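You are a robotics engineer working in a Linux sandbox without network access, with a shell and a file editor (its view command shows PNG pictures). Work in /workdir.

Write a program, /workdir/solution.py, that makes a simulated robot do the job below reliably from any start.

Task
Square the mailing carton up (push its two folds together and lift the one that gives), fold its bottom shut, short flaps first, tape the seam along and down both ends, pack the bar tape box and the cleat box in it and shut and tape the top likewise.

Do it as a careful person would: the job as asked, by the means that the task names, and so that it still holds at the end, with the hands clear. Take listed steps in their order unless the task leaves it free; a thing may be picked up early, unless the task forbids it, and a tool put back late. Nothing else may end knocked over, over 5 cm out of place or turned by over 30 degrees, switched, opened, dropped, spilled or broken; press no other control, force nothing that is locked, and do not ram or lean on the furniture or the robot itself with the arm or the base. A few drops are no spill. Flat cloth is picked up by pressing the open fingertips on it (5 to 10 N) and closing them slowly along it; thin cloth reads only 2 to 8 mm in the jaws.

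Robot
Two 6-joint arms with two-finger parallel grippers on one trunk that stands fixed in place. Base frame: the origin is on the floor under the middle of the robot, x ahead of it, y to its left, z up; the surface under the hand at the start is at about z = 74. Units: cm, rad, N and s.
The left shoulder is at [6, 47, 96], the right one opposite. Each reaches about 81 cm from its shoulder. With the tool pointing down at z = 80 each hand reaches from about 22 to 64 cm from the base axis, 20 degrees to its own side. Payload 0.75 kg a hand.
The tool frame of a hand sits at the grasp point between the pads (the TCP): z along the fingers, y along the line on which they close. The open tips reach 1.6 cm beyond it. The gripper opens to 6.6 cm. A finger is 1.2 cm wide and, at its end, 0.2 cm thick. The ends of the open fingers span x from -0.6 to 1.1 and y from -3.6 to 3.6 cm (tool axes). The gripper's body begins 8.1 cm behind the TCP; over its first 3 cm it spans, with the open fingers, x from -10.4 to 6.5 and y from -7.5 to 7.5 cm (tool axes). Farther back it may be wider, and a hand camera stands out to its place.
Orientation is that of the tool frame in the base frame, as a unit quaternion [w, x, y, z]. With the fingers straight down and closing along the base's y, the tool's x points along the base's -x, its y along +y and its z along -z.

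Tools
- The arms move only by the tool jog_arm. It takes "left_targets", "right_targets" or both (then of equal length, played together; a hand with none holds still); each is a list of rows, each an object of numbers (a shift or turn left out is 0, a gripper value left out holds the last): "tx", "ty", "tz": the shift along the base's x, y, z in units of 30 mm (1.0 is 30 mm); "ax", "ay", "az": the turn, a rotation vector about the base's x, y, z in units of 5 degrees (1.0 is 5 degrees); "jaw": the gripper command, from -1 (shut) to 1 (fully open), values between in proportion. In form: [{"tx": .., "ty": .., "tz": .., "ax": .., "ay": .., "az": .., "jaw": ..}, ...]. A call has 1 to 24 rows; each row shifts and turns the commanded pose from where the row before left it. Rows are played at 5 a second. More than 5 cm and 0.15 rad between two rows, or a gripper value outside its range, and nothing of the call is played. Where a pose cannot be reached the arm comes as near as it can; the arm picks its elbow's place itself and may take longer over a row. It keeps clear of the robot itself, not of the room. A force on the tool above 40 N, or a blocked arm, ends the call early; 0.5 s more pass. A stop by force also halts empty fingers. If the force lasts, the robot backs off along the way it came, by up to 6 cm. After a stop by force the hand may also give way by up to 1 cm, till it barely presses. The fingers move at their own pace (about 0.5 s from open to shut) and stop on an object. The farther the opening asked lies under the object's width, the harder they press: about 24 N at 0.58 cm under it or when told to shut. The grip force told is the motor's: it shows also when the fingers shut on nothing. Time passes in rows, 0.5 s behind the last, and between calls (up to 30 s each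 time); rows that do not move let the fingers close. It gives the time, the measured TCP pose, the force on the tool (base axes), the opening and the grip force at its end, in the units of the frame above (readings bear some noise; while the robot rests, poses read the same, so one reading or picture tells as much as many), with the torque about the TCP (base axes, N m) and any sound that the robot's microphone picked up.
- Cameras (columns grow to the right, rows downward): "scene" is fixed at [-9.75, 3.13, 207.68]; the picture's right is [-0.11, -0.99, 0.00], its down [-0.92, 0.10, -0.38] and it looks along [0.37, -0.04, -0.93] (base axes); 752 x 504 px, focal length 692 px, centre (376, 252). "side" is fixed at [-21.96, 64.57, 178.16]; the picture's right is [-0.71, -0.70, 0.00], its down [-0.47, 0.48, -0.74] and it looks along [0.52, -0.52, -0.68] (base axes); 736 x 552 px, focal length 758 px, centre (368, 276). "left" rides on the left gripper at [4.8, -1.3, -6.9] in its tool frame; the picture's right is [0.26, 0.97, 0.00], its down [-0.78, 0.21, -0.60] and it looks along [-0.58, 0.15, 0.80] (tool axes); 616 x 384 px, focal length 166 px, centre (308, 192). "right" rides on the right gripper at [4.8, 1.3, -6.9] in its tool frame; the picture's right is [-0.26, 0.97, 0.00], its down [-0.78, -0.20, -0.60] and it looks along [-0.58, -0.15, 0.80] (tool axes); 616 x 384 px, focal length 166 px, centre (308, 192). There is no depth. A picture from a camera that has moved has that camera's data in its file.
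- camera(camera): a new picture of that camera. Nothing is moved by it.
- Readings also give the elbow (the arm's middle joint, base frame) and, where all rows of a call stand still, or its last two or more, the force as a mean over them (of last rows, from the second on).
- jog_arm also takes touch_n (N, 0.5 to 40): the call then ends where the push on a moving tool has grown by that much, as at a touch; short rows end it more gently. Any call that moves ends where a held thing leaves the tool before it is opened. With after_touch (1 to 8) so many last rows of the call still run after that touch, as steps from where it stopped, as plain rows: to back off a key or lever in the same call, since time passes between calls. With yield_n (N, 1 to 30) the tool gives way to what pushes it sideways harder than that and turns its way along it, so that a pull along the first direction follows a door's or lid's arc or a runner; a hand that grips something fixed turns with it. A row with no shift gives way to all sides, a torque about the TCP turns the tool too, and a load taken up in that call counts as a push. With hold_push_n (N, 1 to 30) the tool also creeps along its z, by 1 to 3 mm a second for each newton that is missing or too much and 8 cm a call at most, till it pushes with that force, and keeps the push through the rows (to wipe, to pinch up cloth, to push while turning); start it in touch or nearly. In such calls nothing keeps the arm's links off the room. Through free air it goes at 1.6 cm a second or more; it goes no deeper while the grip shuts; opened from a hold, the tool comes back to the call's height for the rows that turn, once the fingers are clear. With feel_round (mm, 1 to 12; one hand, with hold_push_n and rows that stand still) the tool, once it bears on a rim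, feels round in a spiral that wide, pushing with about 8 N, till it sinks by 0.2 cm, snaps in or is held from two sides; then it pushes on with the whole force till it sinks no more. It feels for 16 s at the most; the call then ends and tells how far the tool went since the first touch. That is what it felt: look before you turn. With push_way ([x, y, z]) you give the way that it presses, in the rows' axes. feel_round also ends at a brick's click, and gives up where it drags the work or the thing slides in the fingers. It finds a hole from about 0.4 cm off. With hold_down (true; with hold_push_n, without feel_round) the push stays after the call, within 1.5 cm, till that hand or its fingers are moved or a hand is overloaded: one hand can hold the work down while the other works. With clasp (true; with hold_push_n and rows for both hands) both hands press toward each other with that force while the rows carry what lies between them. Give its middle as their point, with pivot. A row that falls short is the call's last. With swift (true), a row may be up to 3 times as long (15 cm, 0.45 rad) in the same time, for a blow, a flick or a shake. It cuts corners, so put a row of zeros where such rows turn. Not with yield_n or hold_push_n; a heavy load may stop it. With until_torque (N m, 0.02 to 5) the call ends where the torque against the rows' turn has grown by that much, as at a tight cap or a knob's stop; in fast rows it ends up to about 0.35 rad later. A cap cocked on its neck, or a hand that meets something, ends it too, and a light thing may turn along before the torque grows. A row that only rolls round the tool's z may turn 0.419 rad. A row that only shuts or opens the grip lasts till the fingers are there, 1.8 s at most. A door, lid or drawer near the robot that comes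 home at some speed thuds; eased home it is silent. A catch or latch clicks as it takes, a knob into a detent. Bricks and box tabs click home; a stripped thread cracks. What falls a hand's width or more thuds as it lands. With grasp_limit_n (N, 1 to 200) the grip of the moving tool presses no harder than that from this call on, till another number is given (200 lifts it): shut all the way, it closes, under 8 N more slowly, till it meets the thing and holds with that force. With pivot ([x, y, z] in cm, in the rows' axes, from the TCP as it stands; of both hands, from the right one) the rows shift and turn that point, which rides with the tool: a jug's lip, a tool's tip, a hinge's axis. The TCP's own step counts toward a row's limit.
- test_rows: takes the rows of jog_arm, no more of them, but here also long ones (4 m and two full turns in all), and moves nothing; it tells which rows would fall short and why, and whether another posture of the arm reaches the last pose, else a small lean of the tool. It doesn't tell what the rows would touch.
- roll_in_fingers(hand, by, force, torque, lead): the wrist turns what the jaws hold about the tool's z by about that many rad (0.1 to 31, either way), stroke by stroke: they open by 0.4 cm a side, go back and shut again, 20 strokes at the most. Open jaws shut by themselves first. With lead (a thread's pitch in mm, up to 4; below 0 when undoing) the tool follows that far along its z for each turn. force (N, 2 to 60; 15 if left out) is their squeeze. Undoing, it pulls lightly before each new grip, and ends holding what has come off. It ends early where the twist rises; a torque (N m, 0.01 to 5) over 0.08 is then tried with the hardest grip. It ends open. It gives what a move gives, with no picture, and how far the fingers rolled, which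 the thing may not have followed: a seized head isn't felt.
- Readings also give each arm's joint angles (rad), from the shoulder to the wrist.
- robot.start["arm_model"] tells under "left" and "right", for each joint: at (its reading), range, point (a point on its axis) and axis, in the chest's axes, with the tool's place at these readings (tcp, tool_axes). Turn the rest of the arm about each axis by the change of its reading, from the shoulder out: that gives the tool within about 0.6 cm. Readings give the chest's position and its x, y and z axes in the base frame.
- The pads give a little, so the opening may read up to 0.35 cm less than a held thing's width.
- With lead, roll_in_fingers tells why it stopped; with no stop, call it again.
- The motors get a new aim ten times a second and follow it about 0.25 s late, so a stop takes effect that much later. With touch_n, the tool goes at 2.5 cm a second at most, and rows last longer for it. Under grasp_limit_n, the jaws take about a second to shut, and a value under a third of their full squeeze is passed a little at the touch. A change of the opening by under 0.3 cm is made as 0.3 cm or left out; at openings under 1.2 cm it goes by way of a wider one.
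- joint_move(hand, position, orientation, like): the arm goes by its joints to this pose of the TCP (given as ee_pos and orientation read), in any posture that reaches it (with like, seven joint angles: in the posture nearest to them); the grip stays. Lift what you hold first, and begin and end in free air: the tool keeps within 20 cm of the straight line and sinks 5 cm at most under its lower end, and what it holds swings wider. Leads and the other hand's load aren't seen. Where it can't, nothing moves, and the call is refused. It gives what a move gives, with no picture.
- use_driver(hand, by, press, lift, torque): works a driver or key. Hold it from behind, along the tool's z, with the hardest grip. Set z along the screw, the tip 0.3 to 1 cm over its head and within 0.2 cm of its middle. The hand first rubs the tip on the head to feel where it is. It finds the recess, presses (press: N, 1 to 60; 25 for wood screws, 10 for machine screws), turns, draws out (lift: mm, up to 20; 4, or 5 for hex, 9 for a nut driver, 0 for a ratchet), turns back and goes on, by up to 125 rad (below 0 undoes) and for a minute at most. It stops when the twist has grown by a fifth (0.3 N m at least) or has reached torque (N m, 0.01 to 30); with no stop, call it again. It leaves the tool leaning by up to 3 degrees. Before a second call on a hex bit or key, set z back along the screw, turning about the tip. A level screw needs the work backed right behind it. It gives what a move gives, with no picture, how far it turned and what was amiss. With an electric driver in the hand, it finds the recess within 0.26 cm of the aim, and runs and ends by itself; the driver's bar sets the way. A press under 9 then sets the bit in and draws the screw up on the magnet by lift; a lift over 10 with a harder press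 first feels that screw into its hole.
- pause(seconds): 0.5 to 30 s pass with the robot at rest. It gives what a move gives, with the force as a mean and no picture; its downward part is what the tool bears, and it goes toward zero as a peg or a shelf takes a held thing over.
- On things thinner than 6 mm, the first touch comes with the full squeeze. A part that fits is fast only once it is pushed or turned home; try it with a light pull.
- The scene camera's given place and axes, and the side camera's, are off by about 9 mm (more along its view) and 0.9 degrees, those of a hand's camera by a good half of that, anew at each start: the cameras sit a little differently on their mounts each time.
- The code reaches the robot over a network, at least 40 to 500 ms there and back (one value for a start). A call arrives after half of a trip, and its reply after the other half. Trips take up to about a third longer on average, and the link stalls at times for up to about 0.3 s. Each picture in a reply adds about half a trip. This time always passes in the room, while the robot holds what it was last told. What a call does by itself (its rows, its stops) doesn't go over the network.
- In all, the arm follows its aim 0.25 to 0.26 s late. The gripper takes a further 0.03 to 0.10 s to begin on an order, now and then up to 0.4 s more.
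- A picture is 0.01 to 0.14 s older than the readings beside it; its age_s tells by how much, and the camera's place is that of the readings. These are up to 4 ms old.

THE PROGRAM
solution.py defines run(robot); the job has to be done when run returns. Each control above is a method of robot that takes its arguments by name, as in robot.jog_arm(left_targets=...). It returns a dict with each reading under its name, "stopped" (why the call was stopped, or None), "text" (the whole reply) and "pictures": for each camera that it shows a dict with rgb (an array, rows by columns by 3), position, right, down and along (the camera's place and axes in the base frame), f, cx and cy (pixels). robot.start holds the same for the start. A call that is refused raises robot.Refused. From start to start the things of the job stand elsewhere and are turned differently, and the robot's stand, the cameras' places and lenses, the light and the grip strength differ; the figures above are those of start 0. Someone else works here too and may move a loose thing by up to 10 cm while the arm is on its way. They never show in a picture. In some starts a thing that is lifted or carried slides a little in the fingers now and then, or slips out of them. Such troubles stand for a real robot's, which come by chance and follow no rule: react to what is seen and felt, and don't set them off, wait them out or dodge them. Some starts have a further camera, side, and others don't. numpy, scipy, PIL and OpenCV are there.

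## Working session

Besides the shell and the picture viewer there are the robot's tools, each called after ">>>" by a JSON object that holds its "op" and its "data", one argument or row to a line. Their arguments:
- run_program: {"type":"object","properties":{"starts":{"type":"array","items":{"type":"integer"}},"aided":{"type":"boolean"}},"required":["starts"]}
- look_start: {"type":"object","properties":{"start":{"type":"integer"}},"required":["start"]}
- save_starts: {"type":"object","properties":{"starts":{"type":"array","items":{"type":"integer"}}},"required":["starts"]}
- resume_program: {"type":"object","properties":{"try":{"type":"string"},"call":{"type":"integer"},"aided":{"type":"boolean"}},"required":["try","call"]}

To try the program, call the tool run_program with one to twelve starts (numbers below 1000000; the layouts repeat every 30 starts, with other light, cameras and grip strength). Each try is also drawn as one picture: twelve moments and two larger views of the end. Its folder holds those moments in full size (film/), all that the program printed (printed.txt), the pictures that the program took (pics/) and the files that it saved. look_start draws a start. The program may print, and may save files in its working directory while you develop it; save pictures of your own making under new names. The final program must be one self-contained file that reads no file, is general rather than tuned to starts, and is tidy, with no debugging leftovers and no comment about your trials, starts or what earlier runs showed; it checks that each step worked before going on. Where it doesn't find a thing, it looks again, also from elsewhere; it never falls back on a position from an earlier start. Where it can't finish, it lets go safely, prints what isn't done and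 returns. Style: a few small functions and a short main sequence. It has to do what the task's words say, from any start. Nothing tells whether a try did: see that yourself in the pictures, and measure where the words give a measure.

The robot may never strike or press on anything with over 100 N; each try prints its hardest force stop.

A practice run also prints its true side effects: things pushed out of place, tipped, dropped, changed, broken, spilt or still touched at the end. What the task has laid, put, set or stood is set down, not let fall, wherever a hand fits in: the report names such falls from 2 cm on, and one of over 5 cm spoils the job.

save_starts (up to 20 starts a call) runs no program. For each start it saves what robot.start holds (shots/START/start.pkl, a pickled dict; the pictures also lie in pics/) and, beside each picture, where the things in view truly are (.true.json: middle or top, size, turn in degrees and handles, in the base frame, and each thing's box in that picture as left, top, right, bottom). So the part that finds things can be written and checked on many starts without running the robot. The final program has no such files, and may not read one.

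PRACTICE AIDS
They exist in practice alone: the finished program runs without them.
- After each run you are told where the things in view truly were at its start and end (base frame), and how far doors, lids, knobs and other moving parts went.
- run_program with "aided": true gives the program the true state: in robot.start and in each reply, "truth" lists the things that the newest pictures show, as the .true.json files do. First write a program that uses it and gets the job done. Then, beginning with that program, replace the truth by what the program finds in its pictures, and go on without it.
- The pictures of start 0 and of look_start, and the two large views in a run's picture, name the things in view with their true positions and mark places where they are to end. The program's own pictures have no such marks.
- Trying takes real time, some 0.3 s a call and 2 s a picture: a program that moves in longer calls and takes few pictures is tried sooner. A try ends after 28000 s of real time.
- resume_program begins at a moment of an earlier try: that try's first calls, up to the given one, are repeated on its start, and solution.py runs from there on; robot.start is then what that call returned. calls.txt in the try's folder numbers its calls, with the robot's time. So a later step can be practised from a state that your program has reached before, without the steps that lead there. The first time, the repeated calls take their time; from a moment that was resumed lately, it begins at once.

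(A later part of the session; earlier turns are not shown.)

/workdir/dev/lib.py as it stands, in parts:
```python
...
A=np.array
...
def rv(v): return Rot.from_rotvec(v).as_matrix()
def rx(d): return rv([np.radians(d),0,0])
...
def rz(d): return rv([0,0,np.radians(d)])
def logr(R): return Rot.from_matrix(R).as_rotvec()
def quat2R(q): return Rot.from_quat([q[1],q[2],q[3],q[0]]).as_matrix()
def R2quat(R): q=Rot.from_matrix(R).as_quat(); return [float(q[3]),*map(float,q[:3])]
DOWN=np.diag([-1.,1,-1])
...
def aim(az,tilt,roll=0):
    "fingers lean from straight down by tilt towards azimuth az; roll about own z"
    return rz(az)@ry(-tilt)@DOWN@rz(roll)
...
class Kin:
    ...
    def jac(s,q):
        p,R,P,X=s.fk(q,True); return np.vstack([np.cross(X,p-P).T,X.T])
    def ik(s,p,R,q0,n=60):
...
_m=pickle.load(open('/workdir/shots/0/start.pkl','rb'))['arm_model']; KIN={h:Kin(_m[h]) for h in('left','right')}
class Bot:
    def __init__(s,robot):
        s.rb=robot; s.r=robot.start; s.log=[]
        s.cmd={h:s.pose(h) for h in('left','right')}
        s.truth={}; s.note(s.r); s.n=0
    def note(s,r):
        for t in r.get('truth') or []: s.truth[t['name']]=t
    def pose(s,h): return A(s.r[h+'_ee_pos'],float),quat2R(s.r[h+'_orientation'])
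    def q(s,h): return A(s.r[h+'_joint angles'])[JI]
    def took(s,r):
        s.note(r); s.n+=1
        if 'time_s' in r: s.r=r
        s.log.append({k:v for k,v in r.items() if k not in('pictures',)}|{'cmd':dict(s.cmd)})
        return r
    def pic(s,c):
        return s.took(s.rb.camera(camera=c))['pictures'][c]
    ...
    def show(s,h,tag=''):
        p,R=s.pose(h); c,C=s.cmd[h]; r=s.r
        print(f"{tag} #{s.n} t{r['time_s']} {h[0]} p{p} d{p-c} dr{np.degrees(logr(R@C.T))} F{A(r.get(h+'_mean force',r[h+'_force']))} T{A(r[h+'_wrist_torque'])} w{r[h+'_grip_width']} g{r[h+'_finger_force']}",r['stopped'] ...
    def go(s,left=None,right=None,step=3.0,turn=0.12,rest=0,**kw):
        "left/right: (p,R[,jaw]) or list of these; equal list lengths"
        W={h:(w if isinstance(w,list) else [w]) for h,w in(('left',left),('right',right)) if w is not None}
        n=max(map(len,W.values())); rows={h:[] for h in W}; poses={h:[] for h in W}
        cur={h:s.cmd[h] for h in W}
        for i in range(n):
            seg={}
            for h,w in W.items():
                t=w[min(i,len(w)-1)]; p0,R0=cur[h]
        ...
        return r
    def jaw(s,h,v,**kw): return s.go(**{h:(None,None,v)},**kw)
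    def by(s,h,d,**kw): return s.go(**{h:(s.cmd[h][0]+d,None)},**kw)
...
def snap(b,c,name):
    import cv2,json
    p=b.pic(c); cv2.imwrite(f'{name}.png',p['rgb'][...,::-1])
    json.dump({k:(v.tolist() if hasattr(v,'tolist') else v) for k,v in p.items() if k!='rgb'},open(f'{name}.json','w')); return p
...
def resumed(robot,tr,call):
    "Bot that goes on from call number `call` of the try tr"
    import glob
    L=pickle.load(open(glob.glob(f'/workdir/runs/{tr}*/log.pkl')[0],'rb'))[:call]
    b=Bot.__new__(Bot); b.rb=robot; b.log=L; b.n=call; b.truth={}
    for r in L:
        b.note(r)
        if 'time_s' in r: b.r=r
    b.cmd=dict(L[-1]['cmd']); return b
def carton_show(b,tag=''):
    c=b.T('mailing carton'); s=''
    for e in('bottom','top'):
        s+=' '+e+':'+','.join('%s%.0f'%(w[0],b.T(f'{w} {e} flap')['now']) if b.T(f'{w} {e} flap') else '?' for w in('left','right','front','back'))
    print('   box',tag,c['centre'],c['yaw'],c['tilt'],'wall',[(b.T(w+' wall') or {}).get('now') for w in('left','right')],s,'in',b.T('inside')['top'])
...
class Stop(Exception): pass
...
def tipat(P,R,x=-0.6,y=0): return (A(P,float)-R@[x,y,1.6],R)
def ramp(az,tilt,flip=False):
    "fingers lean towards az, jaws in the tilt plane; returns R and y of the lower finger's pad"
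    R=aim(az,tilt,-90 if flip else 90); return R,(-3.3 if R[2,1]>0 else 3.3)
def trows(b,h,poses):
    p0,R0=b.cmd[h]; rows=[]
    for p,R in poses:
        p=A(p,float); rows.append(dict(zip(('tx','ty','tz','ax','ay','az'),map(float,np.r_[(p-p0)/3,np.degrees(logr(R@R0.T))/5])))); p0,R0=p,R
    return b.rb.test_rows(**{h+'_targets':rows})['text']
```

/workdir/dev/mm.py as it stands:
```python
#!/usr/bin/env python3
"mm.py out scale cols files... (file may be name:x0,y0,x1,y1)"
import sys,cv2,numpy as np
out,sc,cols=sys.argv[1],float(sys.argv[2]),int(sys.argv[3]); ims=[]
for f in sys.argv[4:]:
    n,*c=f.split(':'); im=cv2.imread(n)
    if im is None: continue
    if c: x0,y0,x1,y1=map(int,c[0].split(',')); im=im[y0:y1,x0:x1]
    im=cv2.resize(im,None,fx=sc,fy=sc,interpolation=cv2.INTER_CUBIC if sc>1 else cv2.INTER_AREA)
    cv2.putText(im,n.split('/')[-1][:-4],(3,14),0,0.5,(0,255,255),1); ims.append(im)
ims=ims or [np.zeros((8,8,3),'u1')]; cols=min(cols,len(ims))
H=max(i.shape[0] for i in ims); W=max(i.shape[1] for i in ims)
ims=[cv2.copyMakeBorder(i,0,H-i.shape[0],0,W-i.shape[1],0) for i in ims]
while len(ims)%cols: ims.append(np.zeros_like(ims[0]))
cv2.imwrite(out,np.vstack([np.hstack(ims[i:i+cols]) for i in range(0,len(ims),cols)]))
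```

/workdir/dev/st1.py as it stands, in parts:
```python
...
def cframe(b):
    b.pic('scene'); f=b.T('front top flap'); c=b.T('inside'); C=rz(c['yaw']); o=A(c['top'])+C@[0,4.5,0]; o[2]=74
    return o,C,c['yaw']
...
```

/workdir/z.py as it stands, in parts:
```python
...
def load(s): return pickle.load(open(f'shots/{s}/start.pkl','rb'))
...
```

>>> {"op": "run_program", "data": {
  "starts": [0,1,2]
}}

```text
start 0: the program ran to its end; ended at 76 s after 25 calls; force stops 0; side effects: none; picture: runs/022_start0/film.png
truly, at the start (base frame, cm): mailing carton middle [41.3, -16.9, 74.2], turned -82.0 degrees; bar tape box middle [52.0, 17.0, 76.5], turned -90.0 degrees; mailing carton inside top [36.9, -17.6, 81.3], turned -82.0 degrees; cleat box middle [36.8, 11.1, 75.5], turned -38.0 degrees; mailing carton back wall middle [43.4, -30.7, 75.1], turned to 178.0 degrees (shut 90.0, open 0.0); mailing carton back top flap middle [52.0, -29.5, 75.1], turned to 0.0 degrees (shut 90.0, open 0.0); mailing carton back bottom flap middle [34.9, -32.0, 75.1], turned to 0.0 degrees (shut 90.0, open 0.0); red tape gun middle [47.2, -49.8, 76.9], turned 15.0 degrees; mailing carton front top flap middle [49.9, -15.6, 74.2], turned to 0.0 degrees (shut 90.0, open 0.0); mailing carton left wall middle [40.9, -13.9, 74.8], turned to 2.0 degrees (shut 90.0, open 0.0); mailing carton left top flap middle [49.1, -12.7, 74.8], turned to 0.0 degrees (shut 90.0, open 0.0); mailing carton front bottom flap middle [32.8, -18.2, 74.2], turned to 0.0 degrees (shut 90.0, open 0.0); mailing carton left bottom flap middle [32.8, -15.1, 74.8], turned to 0.0 degrees (shut 90.0, open 0.0); derailleur leaflet middle [78.9, -38.0, 87.3], turned -90.0 degrees
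truly, at the end (base frame, cm): mailing carton middle [41.3, -16.9, 74.2], turned -82.0 degrees; bar tape box middle [52.0, 17.0, 76.5], turned -90.0 degrees; mailing carton inside top [36.9, -17.6, 81.3], turned -82.0 degrees; cleat box middle [36.8, 11.1, 75.5], turned -38.0 degrees; mailing carton back bottom flap middle [34.9, -32.0, 75.1], turned to 0.0 degrees (shut 90.0, open 0.0); mailing carton front bottom flap middle [32.8, -18.2, 74.2], turned to 0.0 degrees (shut 90.0, open 0.0); mailing carton left bottom flap middle [32.8, -15.1, 74.8], turned to 0.0 degrees (shut 90.0, open 0.0); mailing carton back wall middle [43.4, -30.7, 75.1], turned to 178.0 degrees (shut 90.0, open 0.0); mailing carton left wall middle [40.9, -13.9, 74.8], turned to 2.0 degrees (shut 90.0, open 0.0); mailing carton back top flap middle [52.0, -29.5, 75.1], turned to 0.0 degrees (shut 90.0, open 0.0); mailing carton front top flap middle [49.9, -15.6, 74.2], turned to 0.0 degrees (shut 90.0, open 0.0); mailing carton left top flap middle [49.1, -12.7, 74.8], turned to 0.0 degrees (shut 90.0, open 0.0); red tape gun middle [47.2, -49.8, 76.9], turned 15.0 degrees; carton leaflet middle [68.0, 18.4, 87.3], turned -89.0 degrees
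truly, parts that move: mailing carton back wall turns from 90 (shut) to 0 (open) degrees: 178 at the start, 178 to 178 on the way, 178 at the end; mailing carton back top flap turns from 90 (shut) to 0 (open) degrees: 0 at the start, 0 to 0 on the way, 0 at the end; mailing carton back bottom flap turns from 90 (shut) to 0 (open) degrees: 0 at the start, 0 to 0 on the way, 0 at the end; mailing carton front top flap turns from 90 (shut) to 0 (open) degrees: 0 at the start, 0 to 0 on the way, 0 at the end; mailing carton left wall turns from 90 (shut) to 0 (open) degrees: 2 at the start, 2 to 2 on the way, 2 at the end; mailing carton left top flap turns from 90 (shut) to 0 (open) degrees: 0 at the start, 0 to 0 on the way, 0 at the end; mailing carton front bottom flap turns from 90 (shut) to 0 (open) degrees: 0 at the start, 0 to 0 on the way, 0 at the end; mailing carton left bottom flap turns from 90 (shut) to 0 (open) degrees: 0 at the start, 0 to 0 on the way, 0 at the end

start 1: the program crashed; ended at 57 s after 19 calls; force stops 0; side effects: none; picture: runs/022_start1/film.png
truly, at the start (base frame, cm): mailing carton middle [45.1, -15.7, 74.2], turned -55.0 degrees; bar tape box middle [57.0, 7.0, 76.5], turned -90.0 degrees; mailing carton inside top [41.4, -18.3, 81.3], turned -55.0 degrees; cleat box middle [42.5, 4.6, 75.5], turned -46.0 degrees; mailing carton back bottom flap middle [46.1, -32.2, 75.1], turned to 0.0 degrees (shut 90.0, open 0.0); mailing carton back wall middle [53.2, -27.2, 75.1], turned to 178.0 degrees (shut 90.0, open 0.0); mailing carton front bottom flap middle [38.0, -20.7, 74.2], turned to 0.0 degrees (shut 90.0, open 0.0); mailing carton left bottom flap middle [36.6, -18.0, 74.8], turned to 0.0 degrees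 (shut 90.0, open 0.0); mailing carton left wall middle [43.3, -13.3, 74.8], turned to 2.0 degrees (shut 90.0, open 0.0); mailing carton back top flap middle [60.2, -22.2, 75.1], turned to 0.0 degrees (shut 90.0, open 0.0); red tape gun middle [53.7, -53.2, 76.9], turned 15.0 degrees; mailing carton front top flap middle [52.1, -10.8, 74.2], turned to 0.0 degrees (shut 90.0, open 0.0); mailing carton left top flap middle [50.1, -8.5, 74.8], turned to 0.0 degrees (shut 90.0, open 0.0)
truly, at the end (base frame, cm): mailing carton middle [45.1, -15.7, 74.2], turned -55.0 degrees; bar tape box middle [57.0, 7.0, 76.5], turned -90.0 degrees; mailing carton inside top [41.4, -18.3, 81.3], turned -55.0 degrees; cleat box middle [42.5, 4.6, 75.5], turned -46.0 degrees; mailing carton left bottom flap middle [36.6, -18.0, 74.8], turned to 0.0 degrees (shut 90.0, open 0.0); mailing carton front bottom flap middle [38.0, -20.7, 74.2], turned to 0.0 degrees (shut 90.0, open 0.0); mailing carton left wall middle [43.3, -13.3, 74.8], turned to 2.0 degrees (shut 90.0, open 0.0); mailing carton back bottom flap middle [46.1, -32.2, 75.1], turned to 0.0 degrees (shut 90.0, open 0.0); mailing carton back wall middle [53.2, -27.2, 75.1], turned to 178.0 degrees (shut 90.0, open 0.0); mailing carton left top flap middle [50.1, -8.5, 74.8], turned to 0.0 degrees (shut 90.0, open 0.0); mailing carton front top flap middle [52.1, -10.8, 74.2], turned to 0.0 degrees (shut 90.0, open 0.0); mailing carton back top flap middle [60.2, -22.2, 75.1], turned to 0.0 degrees (shut 90.0, open 0.0); red tape gun middle [53.7, -53.2, 76.9], turned 15.0 degrees; carton leaflet middle [79.5, 5.2, 87.3], turned -80.0 degrees
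truly, parts that move: mailing carton back bottom flap turns from 90 (shut) to 0 (open) degrees: 0 at the start, 0 to 0 on the way, 0 at the end; mailing carton back wall turns from 90 (shut) to 0 (open) degrees: 178 at the start, 178 to 178 on the way, 178 at the end; mailing carton front bottom flap turns from 90 (shut) to 0 (open) degrees: 0 at the start, 0 to 0 on the way, 0 at the end; mailing carton left bottom flap turns from 90 (shut) to 0 (open) degrees: 0 at the start, 0 to 0 on the way, 0 at the end; mailing carton left wall turns from 90 (shut) to 0 (open) degrees: 2 at the start, 2 to 2 on the way, 2 at the end; mailing carton back top flap turns from 90 (shut) to 0 (open) degrees: 0 at the start, 0 to 0 on the way, 0 at the end; mailing carton front top flap turns from 90 (shut) to 0 (open) degrees: 0 at the start, 0 to 0 on the way, 0 at the end; mailing carton left top flap turns from 90 (shut) to 0 (open) degrees: 0 at the start, 0 to 0 on the way, 0 at the end
Traceback (most recent call last):
  File "/workdir/dev/lib.py", line 141, in run
    try: fn(robot,B)
         ~~^^^^^^^^^
  File "solution.py", line 16, in run
    qm,_=K[h].ik(*b.pose(h),b.q(h)); out.append((h,m*sg,Q[h],qm,b.q(h),b.r[h+'_mean force'],b.r[h+'_wrist_torque']))
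                                                                       ~~~^^^^^^^^^^^^^^^^^
KeyError: 'left_mean force'

start 2: the program crashed; ended at 56 s after 19 calls; force stops 0; side effects: none; picture: runs/022_start2/film.png
truly, at the start (base frame, cm): mailing carton middle [48.8, -20.3, 74.2], turned -132.0 degrees; bar tape box middle [52.0, 12.0, 76.5], turned -90.0 degrees; mailing carton inside top [45.5, -17.3, 81.3], turned -132.0 degrees; cleat box middle [43.0, 13.3, 75.5], turned -97.0 degrees; mailing carton back bottom flap middle [33.1, -24.9, 75.1], turned to 0.0 degrees (shut 90.0, open 0.0); mailing carton back wall middle [39.5, -30.7, 75.1], turned to 178.0 degrees (shut 90.0, open 0.0); mailing carton right bottom flap middle [31.4, -27.4, 74.4], turned to -0.0 degrees (shut 90.0, open 0.0); mailing carton right wall middle [37.5, -32.9, 74.4], turned to 2.0 degrees (shut 90.0, open 0.0); mailing carton back top flap middle [45.9, -36.4, 75.1], turned to 0.0 degrees (shut 90.0, open 0.0); mailing carton right top flap middle [43.6, -38.4, 74.4], turned to -0.0 degrees (shut 90.0, open 0.0); mailing carton front bottom flap middle [42.4, -14.5, 74.2], turned to 0.0 degrees (shut 90.0, open 0.0); mailing carton left bottom flap middle [44.7, -12.5, 74.8], turned to 0.0 degrees (shut 90.0, open 0.0); mailing carton left wall middle [50.9, -18.0, 74.8], turned to 2.0 degrees (shut 90.0, open 0.0); mailing carton front top flap middle [55.3, -26.0, 74.2], turned to 0.0 degrees (shut 90.0, open 0.0); mailing carton left top flap middle [57.0, -23.5, 74.8], turned to 0.0 degrees (shut 90.0, open 0.0); red tape gun middle [47.3, -57.8, 76.9], turned 26.0 degrees
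truly, at the end (base frame, cm): mailing carton middle [48.8, -20.3, 74.2], turned -132.0 degrees; bar tape box middle [52.0, 12.0, 76.5], turned -90.0 degrees; mailing carton inside top [45.5, -17.3, 81.3], turned -132.0 degrees; cleat box middle [43.0, 13.3, 75.5], turned -97.0 degrees; mailing carton back bottom flap middle [33.1, -24.9, 75.1], turned to 0.0 degrees (shut 90.0, open 0.0); mailing carton back wall middle [39.5, -30.7, 75.1], turned to 178.0 degrees (shut 90.0, open 0.0); mailing carton front bottom flap middle [42.4, -14.5, 74.2], turned to 0.0 degrees (shut 90.0, open 0.0); mailing carton left bottom flap middle [44.7, -12.5, 74.8], turned to 0.0 degrees (shut 90.0, open 0.0); mailing carton left wall middle [50.9, -18.0, 74.8], turned to 2.0 degrees (shut 90.0, open 0.0); mailing carton right bottom flap middle [31.4, -27.4, 74.4], turned to -0.0 degrees (shut 90.0, open 0.0); mailing carton right wall middle [37.5, -32.9, 74.4], turned to 2.0 degrees (shut 90.0, open 0.0); mailing carton back top flap middle [45.9, -36.4, 75.1], turned to 0.0 degrees (shut 90.0, open 0.0); mailing carton front top flap middle [55.3, -26.0, 74.2], turned to 0.0 degrees (shut 90.0, open 0.0); mailing carton left top flap middle [57.0, -23.5, 74.8], turned to 0.0 degrees (shut 90.0, open 0.0); mailing carton right top flap middle [43.6, -38.4, 74.4], turned to -0.0 degrees (shut 90.0, open 0.0); red tape gun middle [47.3, -57.8, 76.9], turned 26.0 degrees
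truly, parts that move: mailing carton back bottom flap turns from 90 (shut) to 0 (open) degrees: 0 at the start, 0 to 0 on the way, 0 at the end; mailing carton back wall turns from 90 (shut) to 0 (open) degrees: 178 at the start, 178 to 178 on the way, 178 at the end; mailing carton right bottom flap turns from 90 (shut) to 0 (open) degrees: -0 at the start, -0 to -0 on the way, -0 at the end; mailing carton right wall turns from 90 (shut) to 0 (open) degrees: 2 at the start, 2 to 2 on the way, 2 at the end; mailing carton back top flap turns from 90 (shut) to 0 (open) degrees: 0 at the start, 0 to 0 on the way, 0 at the end; mailing carton right top flap turns from 90 (shut) to 0 (open) degrees: -0 at the start, -0 to -0 on the way, -0 at the end; mailing carton front bottom flap turns from 90 (shut) to 0 (open) degrees: 0 at the start, 0 to 0 on the way, 0 at the end; mailing carton left bottom flap turns from 90 (shut) to 0 (open) degrees: 0 at the start, 0 to 0 on the way, 0 at the end
Traceback (most recent call last):
  File "/workdir/dev/lib.py", line 141, in run
    try: fn(robot,B)
         ~~^^^^^^^^^
  File "solution.py", line 16, in run
    qm,_=K[h].ik(*b.pose(h),b.q(h)); out.append((h,m*sg,Q[h],qm,b.q(h),b.r[h+'_mean force'],b.r[h+'_wrist_torque']))
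                                                                       ~~~^^^^^^^^^^^^^^^^^
KeyError: 'left_mean force'
```

```bash
cd /workdir; cat > dev/fric.py <<'E'
import sys; sys.path.insert(0,'/workdir/dev')
from lib import *
import glob
np.set_printoptions(precision=1)
for f in sorted(glob.glob('/workdir/runs/*/fr.pkl')):
    O=pickle.load(open(f,'rb'))
    for h in('left','right'):
        o=[x for x in O if x[0]==h]; S=A([x[1] for x in o]); E=A([x[2]-x[3] for x in o])*1e3
        half=((E[0::2]-E[1::2])/2*S[0::2]); mid=(E[0::2]+E[1::2])/2
        print(f[14:24],h,'half',half.mean(0),'sd',half.std(0),'mid',mid.mean(0),'sd',mid.std(0))
print(half,mid)
E
python dev/fric.py
```

```text
022_start0 left half [4.2 9.5 6.1 0.7 1.2 1.4] sd [1.6 1.8 3.3 7.4 3.3 7.8] mid [  11.2    6.2   -3.    21.2 -413.8  -17.5] sd [   2.4    5.9    8.4 1771.9  691.8 1772.2]
022_start0 right half [4.9 9.6 7.2 4.7 1.5 1. ] sd [1.7 2.5 3.6 4.1 3.4 4.7] mid [   0.8    2.3   -2.    13.9 -409.4  -12. ] sd [   7.9    6.6    8.2 1806.   692.7 1805.3]
[[ 4.9 12.7  3.1  3.9 -0.9  4.1]
 [ 5.5 10.5  7.7  4.1  2.1  3.2]
 [ 1.1 13.4 11.8  8.   2.9  7.8]
 [ 5.6  5.4  0.9  5.7 10.   0.9]
 [ 7.3 11.9  4.3  4.3  5.6  4.7]
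 [ 3.1  9.3  2.5 12.4  0.4 -7.5]
 [ 5.5  7.4  8.8  1.2  1.8  1.4]
 [ 5.8  7.5 10.2  1.8 -1.7  2.9]
 [ 5.1  7.6  5.6 10.6 -1.  -6.3]
 [ 4.7 11.6 11.5 -3.9 -3.2 -4.5]
 [ 3.  11.2 10.1  2.9  0.6  6. ]
 [ 7.2  7.   9.8  5.3  0.9 -0.7]] [[   -2.9     2.5    -7.4     4.7     4.4    -6.3]
 [   -3.9     4.5    -9.7     7.6     5.2    -4.2]
 [    4.9     6.9   -16.2   -21.2     7.2    26.3]
 [    5.4     4.2   -10.1   -27.9     1.6    33. ]
 [   13.6    -8.     14.5    66.4   -39.7   -59.6]
 [   11.1    -5.5    11.     66.9   -37.4   -59.3]
 [  -12.7     8.2     0.7    14.3    -4.    -17.4]
 [  -12.6     6.     -0.4    10.9    -4.5   -18.4]
 [    4.6    -4.2    -0.7 -3104.2  -520.2  3104.8]
 [    4.9    -7.4    -2.8 -3128.7  -525.1  3129.3]
 [   -0.6    11.4    -3.1  3139.9 -1900.2 -3137. ]
 [   -2.1     9.5    -0.4  3137.9 -1899.9 -3135.3]]
```

```bash
cd /workdir; cat > dev/fric.py <<'E'
import sys; sys.path.insert(0,'/workdir/dev')
from lib import *
import glob
np.set_printoptions(precision=2)
for f in sorted(glob.glob('/workdir/runs/022*/log.pkl')):
    L=[r for r in pickle.load(open(f,'rb')) if 'time_s' in r]
    print(f,[k for r in L for k in r if 'out of' in k])
    for h in('left','right'):
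        E=A([np.r_[A(r[h+'_ee_pos'])-r['cmd'][h][0],np.degrees(logr(quat2R(r[h+'_orientation'])@r['cmd'][h][1].T))] for r in L])
        if len(L)==25: E=np.delete(E,16,0)
        print(h,*[E[i:i+4].mean(0) for i in range(0,16,4)])
r=L[0]; print(r['text'][-700:])
E
python dev/fric.py
```

```text
/workdir/runs/022_start0/log.pkl []
left [-0.28  0.28 -0.09 -0.43  0.49  0.03] [-0.32  0.38 -0.1  -0.11  1.24 -0.61] [-0.38  0.32 -0.23  0.87  2.22 -1.  ] [-0.2   0.13  0.09 -0.46  0.49 -0.06]
right [-0.14 -0.07 -0.1  -0.29 -0.17  0.  ] [-0.24 -0.23 -0.17  0.14  0.35  0.42] [-0.2  -0.15 -0.21 -0.21  1.72  1.18] [-0.17  0.13  0.09 -0.28 -0.07  0.03]
/workdir/runs/022_start1/log.pkl ['left hand out of reach, approached as far as the arm can']
left [ 0.05  0.36  0.02  1.29 -0.09  0.09] [ 0.06  0.31 -0.34  0.96  0.08  0.02] [ 0.02  0.41 -0.39 -0.1   0.92 -0.25] [0.1  0.33 0.04 0.88 0.4  0.15]
right [-0.13 -0.15  0.04 -0.11 -0.11 -0.2 ] [-0.18 -0.12 -0.36 -0.18  0.48  0.6 ] [-0.17 -0.25 -0.38 -0.16  1.76  0.6 ] [-0.03 -0.14  0.04 -0.13  0.64  0.11]
/workdir/runs/022_start2/log.pkl ['left hand out of reach, approached as far as the arm can']
left [ 0.02  0.24 -0.09  1.03  0.12  0.09] [ 0.08  0.23 -0.48  0.95  0.24 -0.16] [ 0.08  0.33 -0.53  0.02  0.94 -0.24] [ 0.16  0.29 -0.08  0.92  0.42  0.19]
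right [-0.28 -0.25  0.01 -0.   -0.14 -0.2 ] [-0.28 -0.22 -0.33 -0.11  0.6   0.55] [-0.29 -0.33 -0.39 -0.26  1.81  0.7 ] [-0.18 -0.22  0.01 -0.18  0.44  0.11]
que: [0.07, 0.07, 0.08]
left_grip_width: 6.6
left_finger_force: 0.0
left_joint angles: [0.581, 0.202, 0.0, 1.667, -0.019, 1.271, 0.583]
left_elbow: [15.9, 40.51, 124.2]
right_ee_pos: [39.8, -25.03, 95.48]
right_orientation: [0.007, 0.0, 1.0, 0.001]
right_force: [-0.3, 1.2, 3.0]
right_wrist_torque: [-0.12, 0.03, -0.08]
right_grip_width: 6.6
right_finger_force: 0.0
right_joint angles: [0.579, 0.187, 0.0, 1.686, -0.005, 1.257, 0.579]
right_elbow: [15.5, -40.71, 124.41]
left joints allow a turn about the tool's z of: [3.491, -2.443]
right joints allow a turn about the tool's z of: [2.443, -3.491]
chest position: [-0.01, 0.02, 96.01]
chest axes: [[1.0, 0.0, 0.0], [0.0, 1.0, 0.0], [0.0, 0.0, 1.0]]
```

```bash
cd /workdir; python - <<'E'
import pickle,glob
seen=set()
for f in sorted(glob.glob('/workdir/runs/*/log.pkl')):
    for r in pickle.load(open(f,'rb')):
        s=r.get('stopped')
        if s and s[18:60] not in seen: seen.add(s[18:60]); print(f[14:17],s)
E
```

```text
009 stopped in row 8 (right hand): the force on the tool passed its limit at 40 N (the readings are from after the stop); the commanded pose is now the measured one
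013 stopped in row 3 (left hand): the force on the tool passed its limit at 40 N (the readings are from after the stop); the commanded pose is now the measured one
015 stopped in row 5 (right hand): the arm was blocked (hand on something outside); the commanded pose is now the measured one
```

```bash
cd /workdir; python - <<'E'
s=open('dev/lib.py').read()
a=s.index("    def go(s,left=None"); z=s.index("    def jaw(s,h,v")
s=s[:a]+'''    def wanted(s,h,p,R,q,slip):
        t=KIN[h].jac(q)@(PLAY*slip)+s.off[h]; return p+t[:3],rv(t[3:])@R
    def anchor(s,h):
        "aim := measured pose, command unchanged"
        p,R=s.cmd[h]=s.pose(h); P,Q=s.sent[h]
        s.off[h]=np.r_[P-p,logr(Q@R.T)]-KIN[h].jac(s.q(h))@(PLAY*s.slip[h])
    def go(s,left=None,right=None,step=3.0,turn=0.11,rest=0,free=False,**kw):
        "left/right: (p,R[,jaw]) or list of these; equal list lengths"
        W={h:(w if isinstance(w,list) else [w]) for h,w in(('left',left),('right',right)) if w is not None}
        n=max(map(len,W.values())); plan={h:[] for h in W}
        cur={h:s.cmd[h] for h in W}
        for i in range(n):
            seg={}
            for h,w in W.items():
                t=w[min(i,len(w)-1)]; p0,R0=cur[h]
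                p=p0 if t[0] is None else A(t[0],float); R=R0 if t[1] is None else t[1]
                seg[h]=(p-p0,logr(R@R0.T),t[2] if len(t)>2 else None)
            k=max(1,*[int(np.ceil(max(np.linalg.norm(d)/step,np.linalg.norm(w)/turn)-1e-6)) for d,w,_ in seg.values()])
            for h,(d,w,j) in seg.items():
                for _ in range(k):
                    cur[h]=(cur[h][0]+d/k,rv(w/k)@cur[h][1]); plan[h].append((*cur[h],j))
        rows={h:[] for h in W}; states={h:[] for h in W}
        for h in W:
            q,_=KIN[h].ik(*s.cmd[h],s.q(h)); slip=s.slip[h]; sent=s.sent[h]
            for p,R,j in plan[h]:
                q1,e=KIN[h].ik(p,R,q,30)
                if e>0.6: print('UNREACH',h,p,q1,e); raise Stop()
                slip=np.clip(slip+(q1-q)/0.002,-1,1); q=q1; P,Q=s.wanted(h,p,R,q,slip)
                row=dict(zip(('tx','ty','tz','ax','ay','az'),map(float,np.r_[(P-sent[0])/3,np.degrees(logr(Q@sent[1].T))/5]))); sent=(P,Q)
                if j is not None: row['jaw']=float(j)
                rows[h].append(row); states[h].append(((p,R),slip,sent))
            rows[h]+=[{'tx':0.0}]*rest; states[h]+=states[h][-1:]*rest
        N=len(next(iter(rows.values())))
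        for a in range(0,N,24):
            r=s.rb.jog_arm(**{h+'_targets':rows[h][a:a+24] for h in W},**kw)
            for h in W: s.cmd[h],s.slip[h],s.sent[h]=states[h][min(a+24,N)-1]
            s.r=r
            if r['stopped']:
                for h in s.cmd: s.cmd[h]=s.sent[h]=s.pose(h); s.slip[h]=np.zeros(6); s.off[h]=np.zeros(6)
            elif free and a+24>=N:
                for h in W: s.anchor(h)
            s.took(r)
            for k in r:
                if 'out of reach' in k: print('SHORT',k[:5],r[k][:110])
            if r['stopped']:
                print('STOP',r['stopped'][:200])
                if not {'touch_n','until_torque'}&set(kw): raise Stop()
                break
        return r
    def fly(s,left=None,right=None,**kw): return s.go(left,right,free=True,**kw)
'''+s[z:]
s=s.replace("class Bot:","PLAY=A([4.5,9.5,6.5,3,1.5,1.5])*1e-3\nclass Bot:")
s=s.replace("        s.truth={}; s.note(s.r); s.n=0","        s.sent=dict(s.cmd); s.slip={h:np.zeros(6) for h in s.cmd}; s.off=dict(s.slip)\n        s.truth={}; s.note(s.r); s.n=0")
s=s.replace("|{'cmd':dict(s.cmd)}","|{'cmd':dict(s.cmd),'sent':dict(s.sent),'slip':dict(s.slip),'off':dict(s.off)}")
s=s.replace("    b.cmd=dict(L[-1]['cmd']); return b","    z={h:np.zeros(6) for h in KIN}; r=L[-1]\n    b.cmd=dict(r['cmd']); b.sent=dict(r.get('sent',b.cmd)); b.slip=dict(r.get('slip',z)); b.off=dict(r.get('off',z)); return b")
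s=s.replace("p0,R0=b.cmd[h]; rows=[]","p0,R0=b.sent[h]; rows=[]")
open('dev/lib.py','w').write(s)
E
cat > solution.py <<'E'
import sys; sys.path.insert(0,'/workdir/dev')
from st1 import *
@main
def run(robot,B):
    b=resumed(robot,'010',19); B.append(b)
    o,C,yaw=cframe(b); W=lambda X,Y,z:o+C@[X,Y,z]
    RL,yl=ramp(yaw+90,50,False); L=lambda X,Y,z: tipat(W(X,Y,z),RL,0,yl*1.06)
    RR=rz(yaw+90)@rx(14)@DOWN; RR=aim(yaw+90,14); Rr=lambda X,Y,z: tipat(W(X,Y,z),RR,0.6,0)
    b.fly(right=(*Rr(3,13.5,6),1),left=([38,12,92],DOWN,1)); print(b.q('right'))
    b.go(right=Rr(3,13.5,-0.3),step=1.5); b.show('right')
    b.fly(left=L(2.5,-13.3,3.5)); b.show('left'); print(b.q('left'))
    b.fly(left=L(2.5,-13.3,1.5),step=1); b.show('left')
    b.go(left=L(2.5,-13.3,-0.3),step=0.5,rest=2); b.show('left'); dz=b.pose('left')[0][2]-L(2.5,-13.3,0)[0][2]; print('call',b.n,dz)
    b.fly(left=L(2.5,-13.3,dz+1.2),step=0.5); b.show('left')
    b.go(left=L(2.5,-13,dz+0.6),step=0.5); b.show('left'); snap(b,'left','l0')
    b.go(left=L(2.5,-11,dz+0.6),step=0.4); b.show('left','in'); snap(b,'left','l1'); carton_show(b)
    for Y in(-9.5,-8,-6.5,-5):
        b.go(left=L(2.5,Y,dz+0.1),step=0.4); b.show('left','in'); b.show('right'); snap(b,'left','l2'); carton_show(b)
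    snap(b,'side','s'); print('call',b.n)
    b.go(left=L(2.5,-13,dz+0.7)); b.pic('scene'); carton_show(b)
E
```

```text
(no output)
```

>>> {"op": "resume_program", "data": {
  "try": "010_start0",
  "call": 19,
  "aided": true
}}

```text
start 0: the program ran to its end; ended at 45 s after 1 calls; force stops 0; side effects: none; picture: runs/023_start0/film.png
truly, at the start (base frame, cm): mailing carton middle [41.3, -16.9, 74.2], turned -82.0 degrees; bar tape box middle [52.0, 17.0, 76.5], turned -90.0 degrees; mailing carton inside top [36.9, -17.6, 81.3], turned -82.0 degrees; cleat box middle [36.8, 11.1, 75.5], turned -38.0 degrees; mailing carton back wall middle [43.4, -30.7, 75.1], turned to 178.0 degrees (shut 90.0, open 0.0); mailing carton back top flap middle [52.0, -29.5, 75.1], turned to 0.0 degrees (shut 90.0, open 0.0); mailing carton back bottom flap middle [34.9, -32.0, 75.1], turned to 0.0 degrees (shut 90.0, open 0.0); red tape gun middle [47.2, -49.8, 76.9], turned 15.0 degrees; mailing carton front top flap middle [49.9, -15.6, 74.2], turned to 0.0 degrees (shut 90.0, open 0.0); mailing carton left wall middle [40.9, -13.9, 74.8], turned to 2.0 degrees (shut 90.0, open 0.0); mailing carton left top flap middle [49.1, -12.7, 74.8], turned to 0.0 degrees (shut 90.0, open 0.0); mailing carton front bottom flap middle [32.8, -18.2, 74.2], turned to 0.0 degrees (shut 90.0, open 0.0); mailing carton left bottom flap middle [32.8, -15.1, 74.8], turned to 0.0 degrees (shut 90.0, open 0.0); derailleur leaflet middle [78.9, -38.0, 87.3], turned -90.0 degrees
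truly, at the end (base frame, cm): mailing carton middle [43.5, -4.6, 74.2], turned -88.0 degrees; bar tape box middle [47.1, 36.2, 76.5], turned 1.0 degrees; mailing carton inside top [39.1, -4.7, 81.3], turned -88.0 degrees; cleat box middle [33.3, 36.2, 75.5], turned -1.0 degrees; mailing carton left wall middle [43.4, -1.6, 74.8], turned to 2.0 degrees (shut 90.0, open 0.0); mailing carton front bottom flap middle [34.9, -4.8, 74.2], turned to 0.0 degrees (shut 90.0, open 0.0); mailing carton back wall middle [43.9, -18.6, 75.1], turned to 178.0 degrees (shut 90.0, open 0.0); mailing carton left bottom flap middle [35.2, -1.8, 74.8], turned to 0.0 degrees (shut 90.0, open 0.0); mailing carton back bottom flap middle [35.3, -18.8, 75.1], turned to 0.0 degrees (shut 90.0, open 0.0); mailing carton front top flap middle [52.2, -4.3, 74.2], turned to 0.0 degrees (shut 90.0, open 0.0); mailing carton left top flap middle [51.7, -1.3, 74.8], turned to 0.0 degrees (shut 90.0, open 0.0); mailing carton back top flap middle [52.6, -18.3, 75.1], turned to 0.0 degrees (shut 90.0, open 0.0); carton leaflet middle [68.0, 18.4, 87.3], turned -89.0 degrees; red tape gun middle [47.2, -49.8, 76.9], turned 15.0 degrees
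truly, parts that move: mailing carton back wall turns from 90 (shut) to 0 (open) degrees: 178 at the start, 178 to 178 on the way, 178 at the end; mailing carton back top flap turns from 90 (shut) to 0 (open) degrees: 0 at the start, 0 to 0 on the way, 0 at the end; mailing carton back bottom flap turns from 90 (shut) to 0 (open) degrees: 0 at the start, 0 to 0 on the way, 0 at the end; mailing carton front top flap turns from 90 (shut) to 0 (open) degrees: 0 at the start, 0 to 0 on the way, 0 at the end; mailing carton left wall turns from 90 (shut) to 0 (open) degrees: 2 at the start, 2 to 2 on the way, 2 at the end; mailing carton left top flap turns from 90 (shut) to 0 (open) degrees: 0 at the start, 0 to 0 on the way, 0 at the end; mailing carton front bottom flap turns from 90 (shut) to 0 (open) degrees: 0 at the start, 0 to 0 on the way, 0 at the end; mailing carton left bottom flap turns from 90 (shut) to 0 (open) degrees: 0 at the start, 0 to 0 on the way, 0 at the end
```

```bash
cd /workdir; d=$(dev/last); cut -c1-200 $d/log.txt; python dev/mm.py m.png 1 4 $d/s.png:300,180,600,440 $d/l0.png:170,60,470,320 $d/l1.png:170,60,470,320 $d/l2.png:170,60,470,320
```

```text
UNREACH right [57.39 -7.06 81.7 ] [ 0.71  1.22  0.04 -0.15  1.53  0.66] 1.6157736713016277
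STOPPED [ WARN:0@0.008] global loadsave.cpp:275 findDecoder imread_('/workdir/runs/023_start0/s.png'): can't open/read file: check file path/integrity
[ WARN:0@0.008] global loadsave.cpp:275 findDecoder imread_('/workdir/runs/023_start0/l0.png'): can't open/read file: check file path/integrity
[ WARN:0@0.008] global loadsave.cpp:275 findDecoder imread_('/workdir/runs/023_start0/l1.png'): can't open/read file: check file path/integrity
[ WARN:0@0.008] global loadsave.cpp:275 findDecoder imread_('/workdir/runs/023_start0/l2.png'): can't open/read file: check file path/integrity
```

View /workdir/m.png

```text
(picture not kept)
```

```bash
cd /workdir; cat > dev/dry.py <<'E'
#!/usr/bin/env python3
"kinematic dry run of solution.py"
import sys,runpy,os; sys.path.insert(0,'/workdir/dev')
import lib; from lib import *
os.makedirs('/tmp/dry',exist_ok=True); os.chdir('/tmp/dry'); lib.quiet=lambda:None; lib.Bot.show=lambda *a,**k:None; lib.carton_show=lambda *a,**k:None; lib.snap=lambda *a:None; lib.gun_show=lambda *a:None
class Fake:
    start=pickle.load(open('/workdir/shots/%s/start.pkl'%(sys.argv[1] if sys.argv[1:] else 0),'rb'))
    def cur(s):
        import gc; b=[o for o in gc.get_objects() if isinstance(o,Bot)][0]; return b
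    def jog_arm(s,**kw):
        b=s.cur(); r=dict(b.r); r['stopped']=None; r.pop('truth',None)
        for k in [k for k in r if 'out of' in k]: r.pop(k)
        for h in KIN:
            if h+'_targets' not in kw: continue
            p,R=b.sent[h]; q=b.q(h)
            for w in kw[h+'_targets']:
                d=A([w.get(k,0) for k in('tx','ty','tz')])*3; a=np.radians(A([w.get(k,0) for k in('ax','ay','az')])*5)
                if np.linalg.norm(d)>5 or np.linalg.norm(a)>0.15: print('ROW TOO LONG',d,a)
                p=p+d; R=rv(a)@R; q,e=KIN[h].ik(p,R,q)
            r[h+'_ee_pos']=p; r[h+'_orientation']=R2quat(R); r[h+'_joint angles']=np.insert(q,2,0)
            if '-v' in sys.argv: print(h[0],p,q)
        return r
    def pause(s,**k): return s.cur().r
    def camera(s,camera): return {'pictures':{camera:None}}
runpy.run_path('/workdir/solution.py')['run'](Fake()); print('dry done')
E
chmod +x dev/dry.py
cat > solution.py <<'E'
import sys; sys.path.insert(0,'/workdir/dev')
from st1 import *
@main
def run(robot,B):
    b=resumed(robot,'010',19); B.append(b)
    o,C,yaw=cframe(b); W=lambda X,Y,z:o+C@[X,Y,z]
    RL,yl=ramp(yaw+90,48,False); L=lambda X,Y,z: tipat(W(X,Y,z),RL,0,yl*1.06)
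    RR,yr=ramp(yaw+180,50,True); Rr=lambda X,Y,z: tipat(W(X,Y,z),RR,0,yr*1.06)
    b.fly(right=([38,-30,92],DOWN)); b.fly(right=(*Rr(26,-10.8,4),1),left=([38,12,92],DOWN,1))
    b.fly(left=L(1,-13.1,3.5)); b.show('left'); print(b.q('left'))
    b.fly(left=L(1,-13.1,1.5),right=Rr(26,-10.8,1.5),step=1); b.show('left')
    b.go(left=L(1,-13.1,-0.3),right=Rr(26,-10.8,-0.3),step=0.5,rest=2); b.show('left'); b.show('right'); dz=b.pose('left')[0][2]-L(1,-13.3,0)[0][2]; print('call',b.n,dz)
    b.fly(left=L(1,-13.1,dz+1.2),step=0.5); b.show('left')
    b.go(left=L(1,-13,dz+0.6),step=0.5); b.show('left'); snap(b,'left','l0')
    b.go(left=L(1,-11,dz+0.6),step=0.4); b.show('left','in'); snap(b,'left','l1'); carton_show(b)
    b.go(left=L(1,-10.8,dz-0.6),step=0.4); b.show('left','press'); snap(b,'left','l2'); carton_show(b); print('dz',b.pose('left')[0][2]-L(1,-13.3,dz)[0][2])
    o,C,yaw=cframe(b)
    b.go(right=Rr(22.6,-10.8,0),step=0.7); b.show('right'); b.pic('scene'); carton_show(b)
    for z in(1.2,2.5,4):
        b.go(right=Rr(22.4-z*0.25,-10.8,z),step=0.7); b.show('right'); snap(b,'left',f'l3'); b.pic('scene'); carton_show(b)
    snap(b,'side','s'); print('call',b.n)
    b.go(right=Rr(27,-10.8,3)); b.pic('scene'); carton_show(b)
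E
dev/dry.py
```

```text
[ 1.37  0.96  1.1  -0.95  1.14  0.28]
call 26 -0.30383412467168114
dz -1.2559308584419568
call 39
dry done
```

>>> {"op": "resume_program", "data": {
  "try": "010_start0",
  "call": 19,
  "aided": true
}}

```text
start 0: the program ran to its end; ended at 83 s after 29 calls; force stops 0; side effects: mail carton left bottom is still touched; picture: runs/024_start0/film.png
truly, at the start (base frame, cm): mailing carton middle [41.3, -16.9, 74.2], turned -82.0 degrees; bar tape box middle [52.0, 17.0, 76.5], turned -90.0 degrees; mailing carton inside top [36.9, -17.6, 81.3], turned -82.0 degrees; cleat box middle [36.8, 11.1, 75.5], turned -38.0 degrees; mailing carton back wall middle [43.4, -30.7, 75.1], turned to 178.0 degrees (shut 90.0, open 0.0); mailing carton back top flap middle [52.0, -29.5, 75.1], turned to 0.0 degrees (shut 90.0, open 0.0); mailing carton back bottom flap middle [34.9, -32.0, 75.1], turned to 0.0 degrees (shut 90.0, open 0.0); red tape gun middle [47.2, -49.8, 76.9], turned 15.0 degrees; mailing carton front top flap middle [49.9, -15.6, 74.2], turned to 0.0 degrees (shut 90.0, open 0.0); mailing carton left wall middle [40.9, -13.9, 74.8], turned to 2.0 degrees (shut 90.0, open 0.0); mailing carton left top flap middle [49.1, -12.7, 74.8], turned to 0.0 degrees (shut 90.0, open 0.0); mailing carton front bottom flap middle [32.8, -18.2, 74.2], turned to 0.0 degrees (shut 90.0, open 0.0); mailing carton left bottom flap middle [32.8, -15.1, 74.8], turned to 0.0 degrees (shut 90.0, open 0.0); derailleur leaflet middle [78.9, -38.0, 87.3], turned -90.0 degrees
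truly, at the end (base frame, cm): mailing carton middle [43.8, -4.7, 74.2], turned -88.0 degrees; bar tape box middle [47.1, 36.2, 76.5], turned 1.0 degrees; mailing carton inside top [39.3, -4.9, 81.4], turned -88.0 degrees; cleat box middle [33.3, 36.2, 75.5], turned -1.0 degrees; mailing carton front bottom flap middle [35.2, -5.0, 74.2], turned to -0.0 degrees (shut 90.0, open 0.0); mailing carton left bottom flap middle [35.4, -2.0, 74.8], turned to 0.4 degrees (shut 90.0, open 0.0); mailing carton left wall middle [43.7, -1.7, 74.8], turned to 2.0 degrees (shut 90.0, open 0.0); mailing carton right bottom flap middle [36.1, -22.0, 74.5], turned to 0.5 degrees (shut 90.0, open 0.0); mailing carton back bottom flap middle [35.6, -19.0, 75.1], turned to -0.6 degrees (shut 90.0, open 0.0); mailing carton right wall middle [44.3, -21.8, 74.4], turned to 2.0 degrees (shut 90.0, open 0.0); mailing carton back wall middle [44.2, -18.7, 75.1], turned to 178.0 degrees (shut 90.0, open 0.0); mailing carton left top flap middle [51.9, -1.5, 74.8], turned to -0.3 degrees (shut 90.0, open 0.0); mailing carton front top flap middle [52.4, -4.5, 74.2], turned to 0.7 degrees (shut 90.0, open 0.0); mailing carton back top flap middle [52.9, -18.4, 75.1], turned to 0.0 degrees (shut 90.0, open 0.0); red tape gun middle [47.2, -49.8, 76.9], turned 15.0 degrees; carton leaflet middle [68.0, 18.4, 87.3], turned -89.0 degrees
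truly, parts that move: mailing carton back wall turns from 90 (shut) to 0 (open) degrees: 178 at the start, 178 to 178 on the way, 178 at the end; mailing carton back top flap turns from 90 (shut) to 0 (open) degrees: 0 at the start, 0 to 0 on the way, 0 at the end; mailing carton back bottom flap turns from 90 (shut) to 0 (open) degrees: 0 at the start, -5.8 to 0 on the way, -0.6 at the end; mailing carton front top flap turns from 90 (shut) to 0 (open) degrees: 0 at the start, 0 to 0.7 on the way, 0.7 at the end; mailing carton left wall turns from 90 (shut) to 0 (open) degrees: 2 at the start, 2 to 2 on the way, 2 at the end; mailing carton left top flap turns from 90 (shut) to 0 (open) degrees: 0 at the start, -0.3 to 0 on the way, -0.3 at the end; mailing carton front bottom flap turns from 90 (shut) to 0 (open) degrees: 0 at the start, -3.5 to 0 on the way, -0 at the end; mailing carton left bottom flap turns from 90 (shut) to 0 (open) degrees: 0 at the start, 0 to 3.9 on the way, 0.4 at the end
```

```bash
cd /workdir; d=$(dev/last); cut -c1-200 $d/log.txt; python dev/mm.py m.png 1 4 $d/s.png:300,180,600,440 $d/l1.png:170,60,470,320 $d/l2.png:170,60,470,320 $d/l3.png:170,60,470,320
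```

```text
 #24 t58.5 l p[31.88 -5.63 80.66] d[0. 0. 0.] dr[0. 0. 0.] F[-2.2 11.9  2.9] T[-0.02  0.04  0.17] w6.61 g0.2  
[ 1.36  0.96  1.09 -0.92  1.14  0.25]
 #25 t60.1 l p[31.75 -6.06 79.29] d[0. 0. 0.] dr[0. 0. 0.] F[0.  2.6 2.9] T[0.1  0.01 0.06] w6.61 g0.1  
 #26 t62.1 l p[31.74 -6.   77.7 ] d[ 0.05 -0.04  0.33] dr[-0.39 -0.24 -0.31] F[0.05 1.02 2.7 ] T[0.13 0.04 0.03] w6.61 g0.0  
 #26 t62.1 r p[ 33.83 -29.99  77.36] d[ 0.15 -0.11 -0.05] dr[-0.46 -0.07 -0.51] F[-4.2  -1.67  5.04] T[0.04 0.12 0.  ] w6.58 g0.1  
call 26 0.029870430305905415
 #27 t63.8 l p[31.56 -5.7  78.21] d[0. 0. 0.] dr[0. 0. 0.] F[  2.7 -11.5  -6.1] T[-0.14 -0.03 -0.08] w6.61 g0.1  
 #28 t65.0 l p[31.66 -5.92 78.43] d[-0.13  0.04  0.13] dr[ 0.19 -0.01 -0.23] F[-1.9  8.3  1.3] T[ 0.02  0.09 -0.01] w6.61 g0.1  
in #30 t67.4 l p[33.77 -5.99 78.92] d[-0.02 -0.1   0.62] dr[-0.59 -0.46  0.13] F[-2.2 11.   2.5] T[0.01 0.03 0.17] w6.61 g0.0  
   box  [43.5, -4.6, 74.2] -88.0 0 wall [2.0, None]  bottom:l0,r-0,f0,b0 top:l0,?,f0,b0 in [39.1, -4.7, 81.3]
press #32 t69.7 l p[33.98 -6.19 78.45] d[-0.01 -0.31  1.35] dr[-0.61 -0.97 -0.59] F[-4.3 11.   9.8] T[0.21 0.13 0.06] w6.53 g0.1  
   box  [43.6, -4.7, 74.2] -88.0 0 wall [2.0, None]  bottom:l0,r-0,f-0,b0 top:l0,?,f0,b0 in [39.1, -4.8, 81.3]
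dz 0.75
 #35 t72.7 r p[ 34.06 -27.23  77.45] d[ 0.4  -0.65 -0.26] dr[-0.71 -0.19 -1.07] F[ 0.3 -5.3 -5.4] T[0.01 0.09 0.09] w6.61 g0.1  
   box  [43.7, -4.5, 74.2] -88.0 0 wall [2.0, None]  bottom:l0,r-0,f-0,b-1 top:l0,?,f0,b0 in [39.3, -4.7, 81.4]
 #37 t74.6 r p[ 34.26 -27.16  78.29] d[ 0.62 -1.08 -0.62] dr[-1.07 -0.16 -1.69] F[  5.2  -6.3 -11.8] T[ 0.08 -0.07  0.  ] w6.61 g0.1  
   box  [43.8, -4.5, 74.4] -88.0 1 wall [2.0, None]  bottom:l2,r-0,f-1,b-3 top:l-0,?,f0,b0 in [39.4, -4.5, 81.6]
 #40 t76.9 r p[ 34.34 -27.08  79.46] d[ 0.71 -1.32 -0.75] dr[-1.33 -0.22 -1.84] F[  7.6  -7.7 -13.3] T[ 0.06 -0.05  0.03] w6.61 g0.0  
   box  [43.8, -4.5, 74.7] -88.0 3 wall [2.0, None]  bottom:l3,r-0,f-2,b-5 top:l-0,?,f1,b0 in [39.5, -4.3, 82.0]
 #43 t79.5 r p[ 34.48 -26.99  80.91] d[ 0.87 -1.61 -0.8 ] dr[-1.69 -0.09 -2.41] F[  8.4  -8.9 -13.7] T[-0.01 -0.02 -0.03] w6.61 g0.4  
   box  [43.9, -4.5, 75.2] -88.0 5 wall [2.0, None]  bottom:l4,r-0,f-4,b-6 top:l-0,?,f1,b0 in [39.6, -4.1, 82.4]
call 46
   box  [43.8, -4.7, 74.2] -88.0 0 wall [2.0, None]  bottom:l0,r-0,f-0,b-1 top:l-0,?,f1,b0 in [39.3, -4.9, 81.4]
```

View /workdir/m.png

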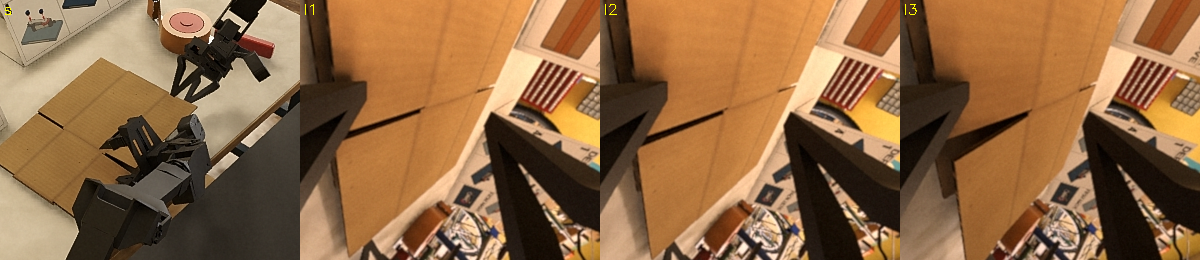

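```bash
cd /workdir; cat > solution.py <<'E'
import sys; sys.path.insert(0,'/workdir/dev')
from st1 import *
@main
def run(robot,B):
    b=resumed(robot,'024',46); B.append(b)
    C=rz(-88)
    for i in range(3):
        b.by('left',C@[1.5,0,-0.1],step=0.5); b.show('left'); snap(b,'left',f'l{i}'); carton_show(b)
    snap(b,'side','s'); print('call',b.n); b.show('right')
    b.by('right',C@[5,0,-1]); b.pic('scene'); carton_show(b); b.pause(3); snap(b,'left','l3'); carton_show(b)
E
dev/dry.py
```

```text
UNREACH left [34.12 -9.63 76.85] [ 1.34  1.22  0.66 -0.89  1.21  0.13] 1.3742778319764661
STOPPED 
dry done
```

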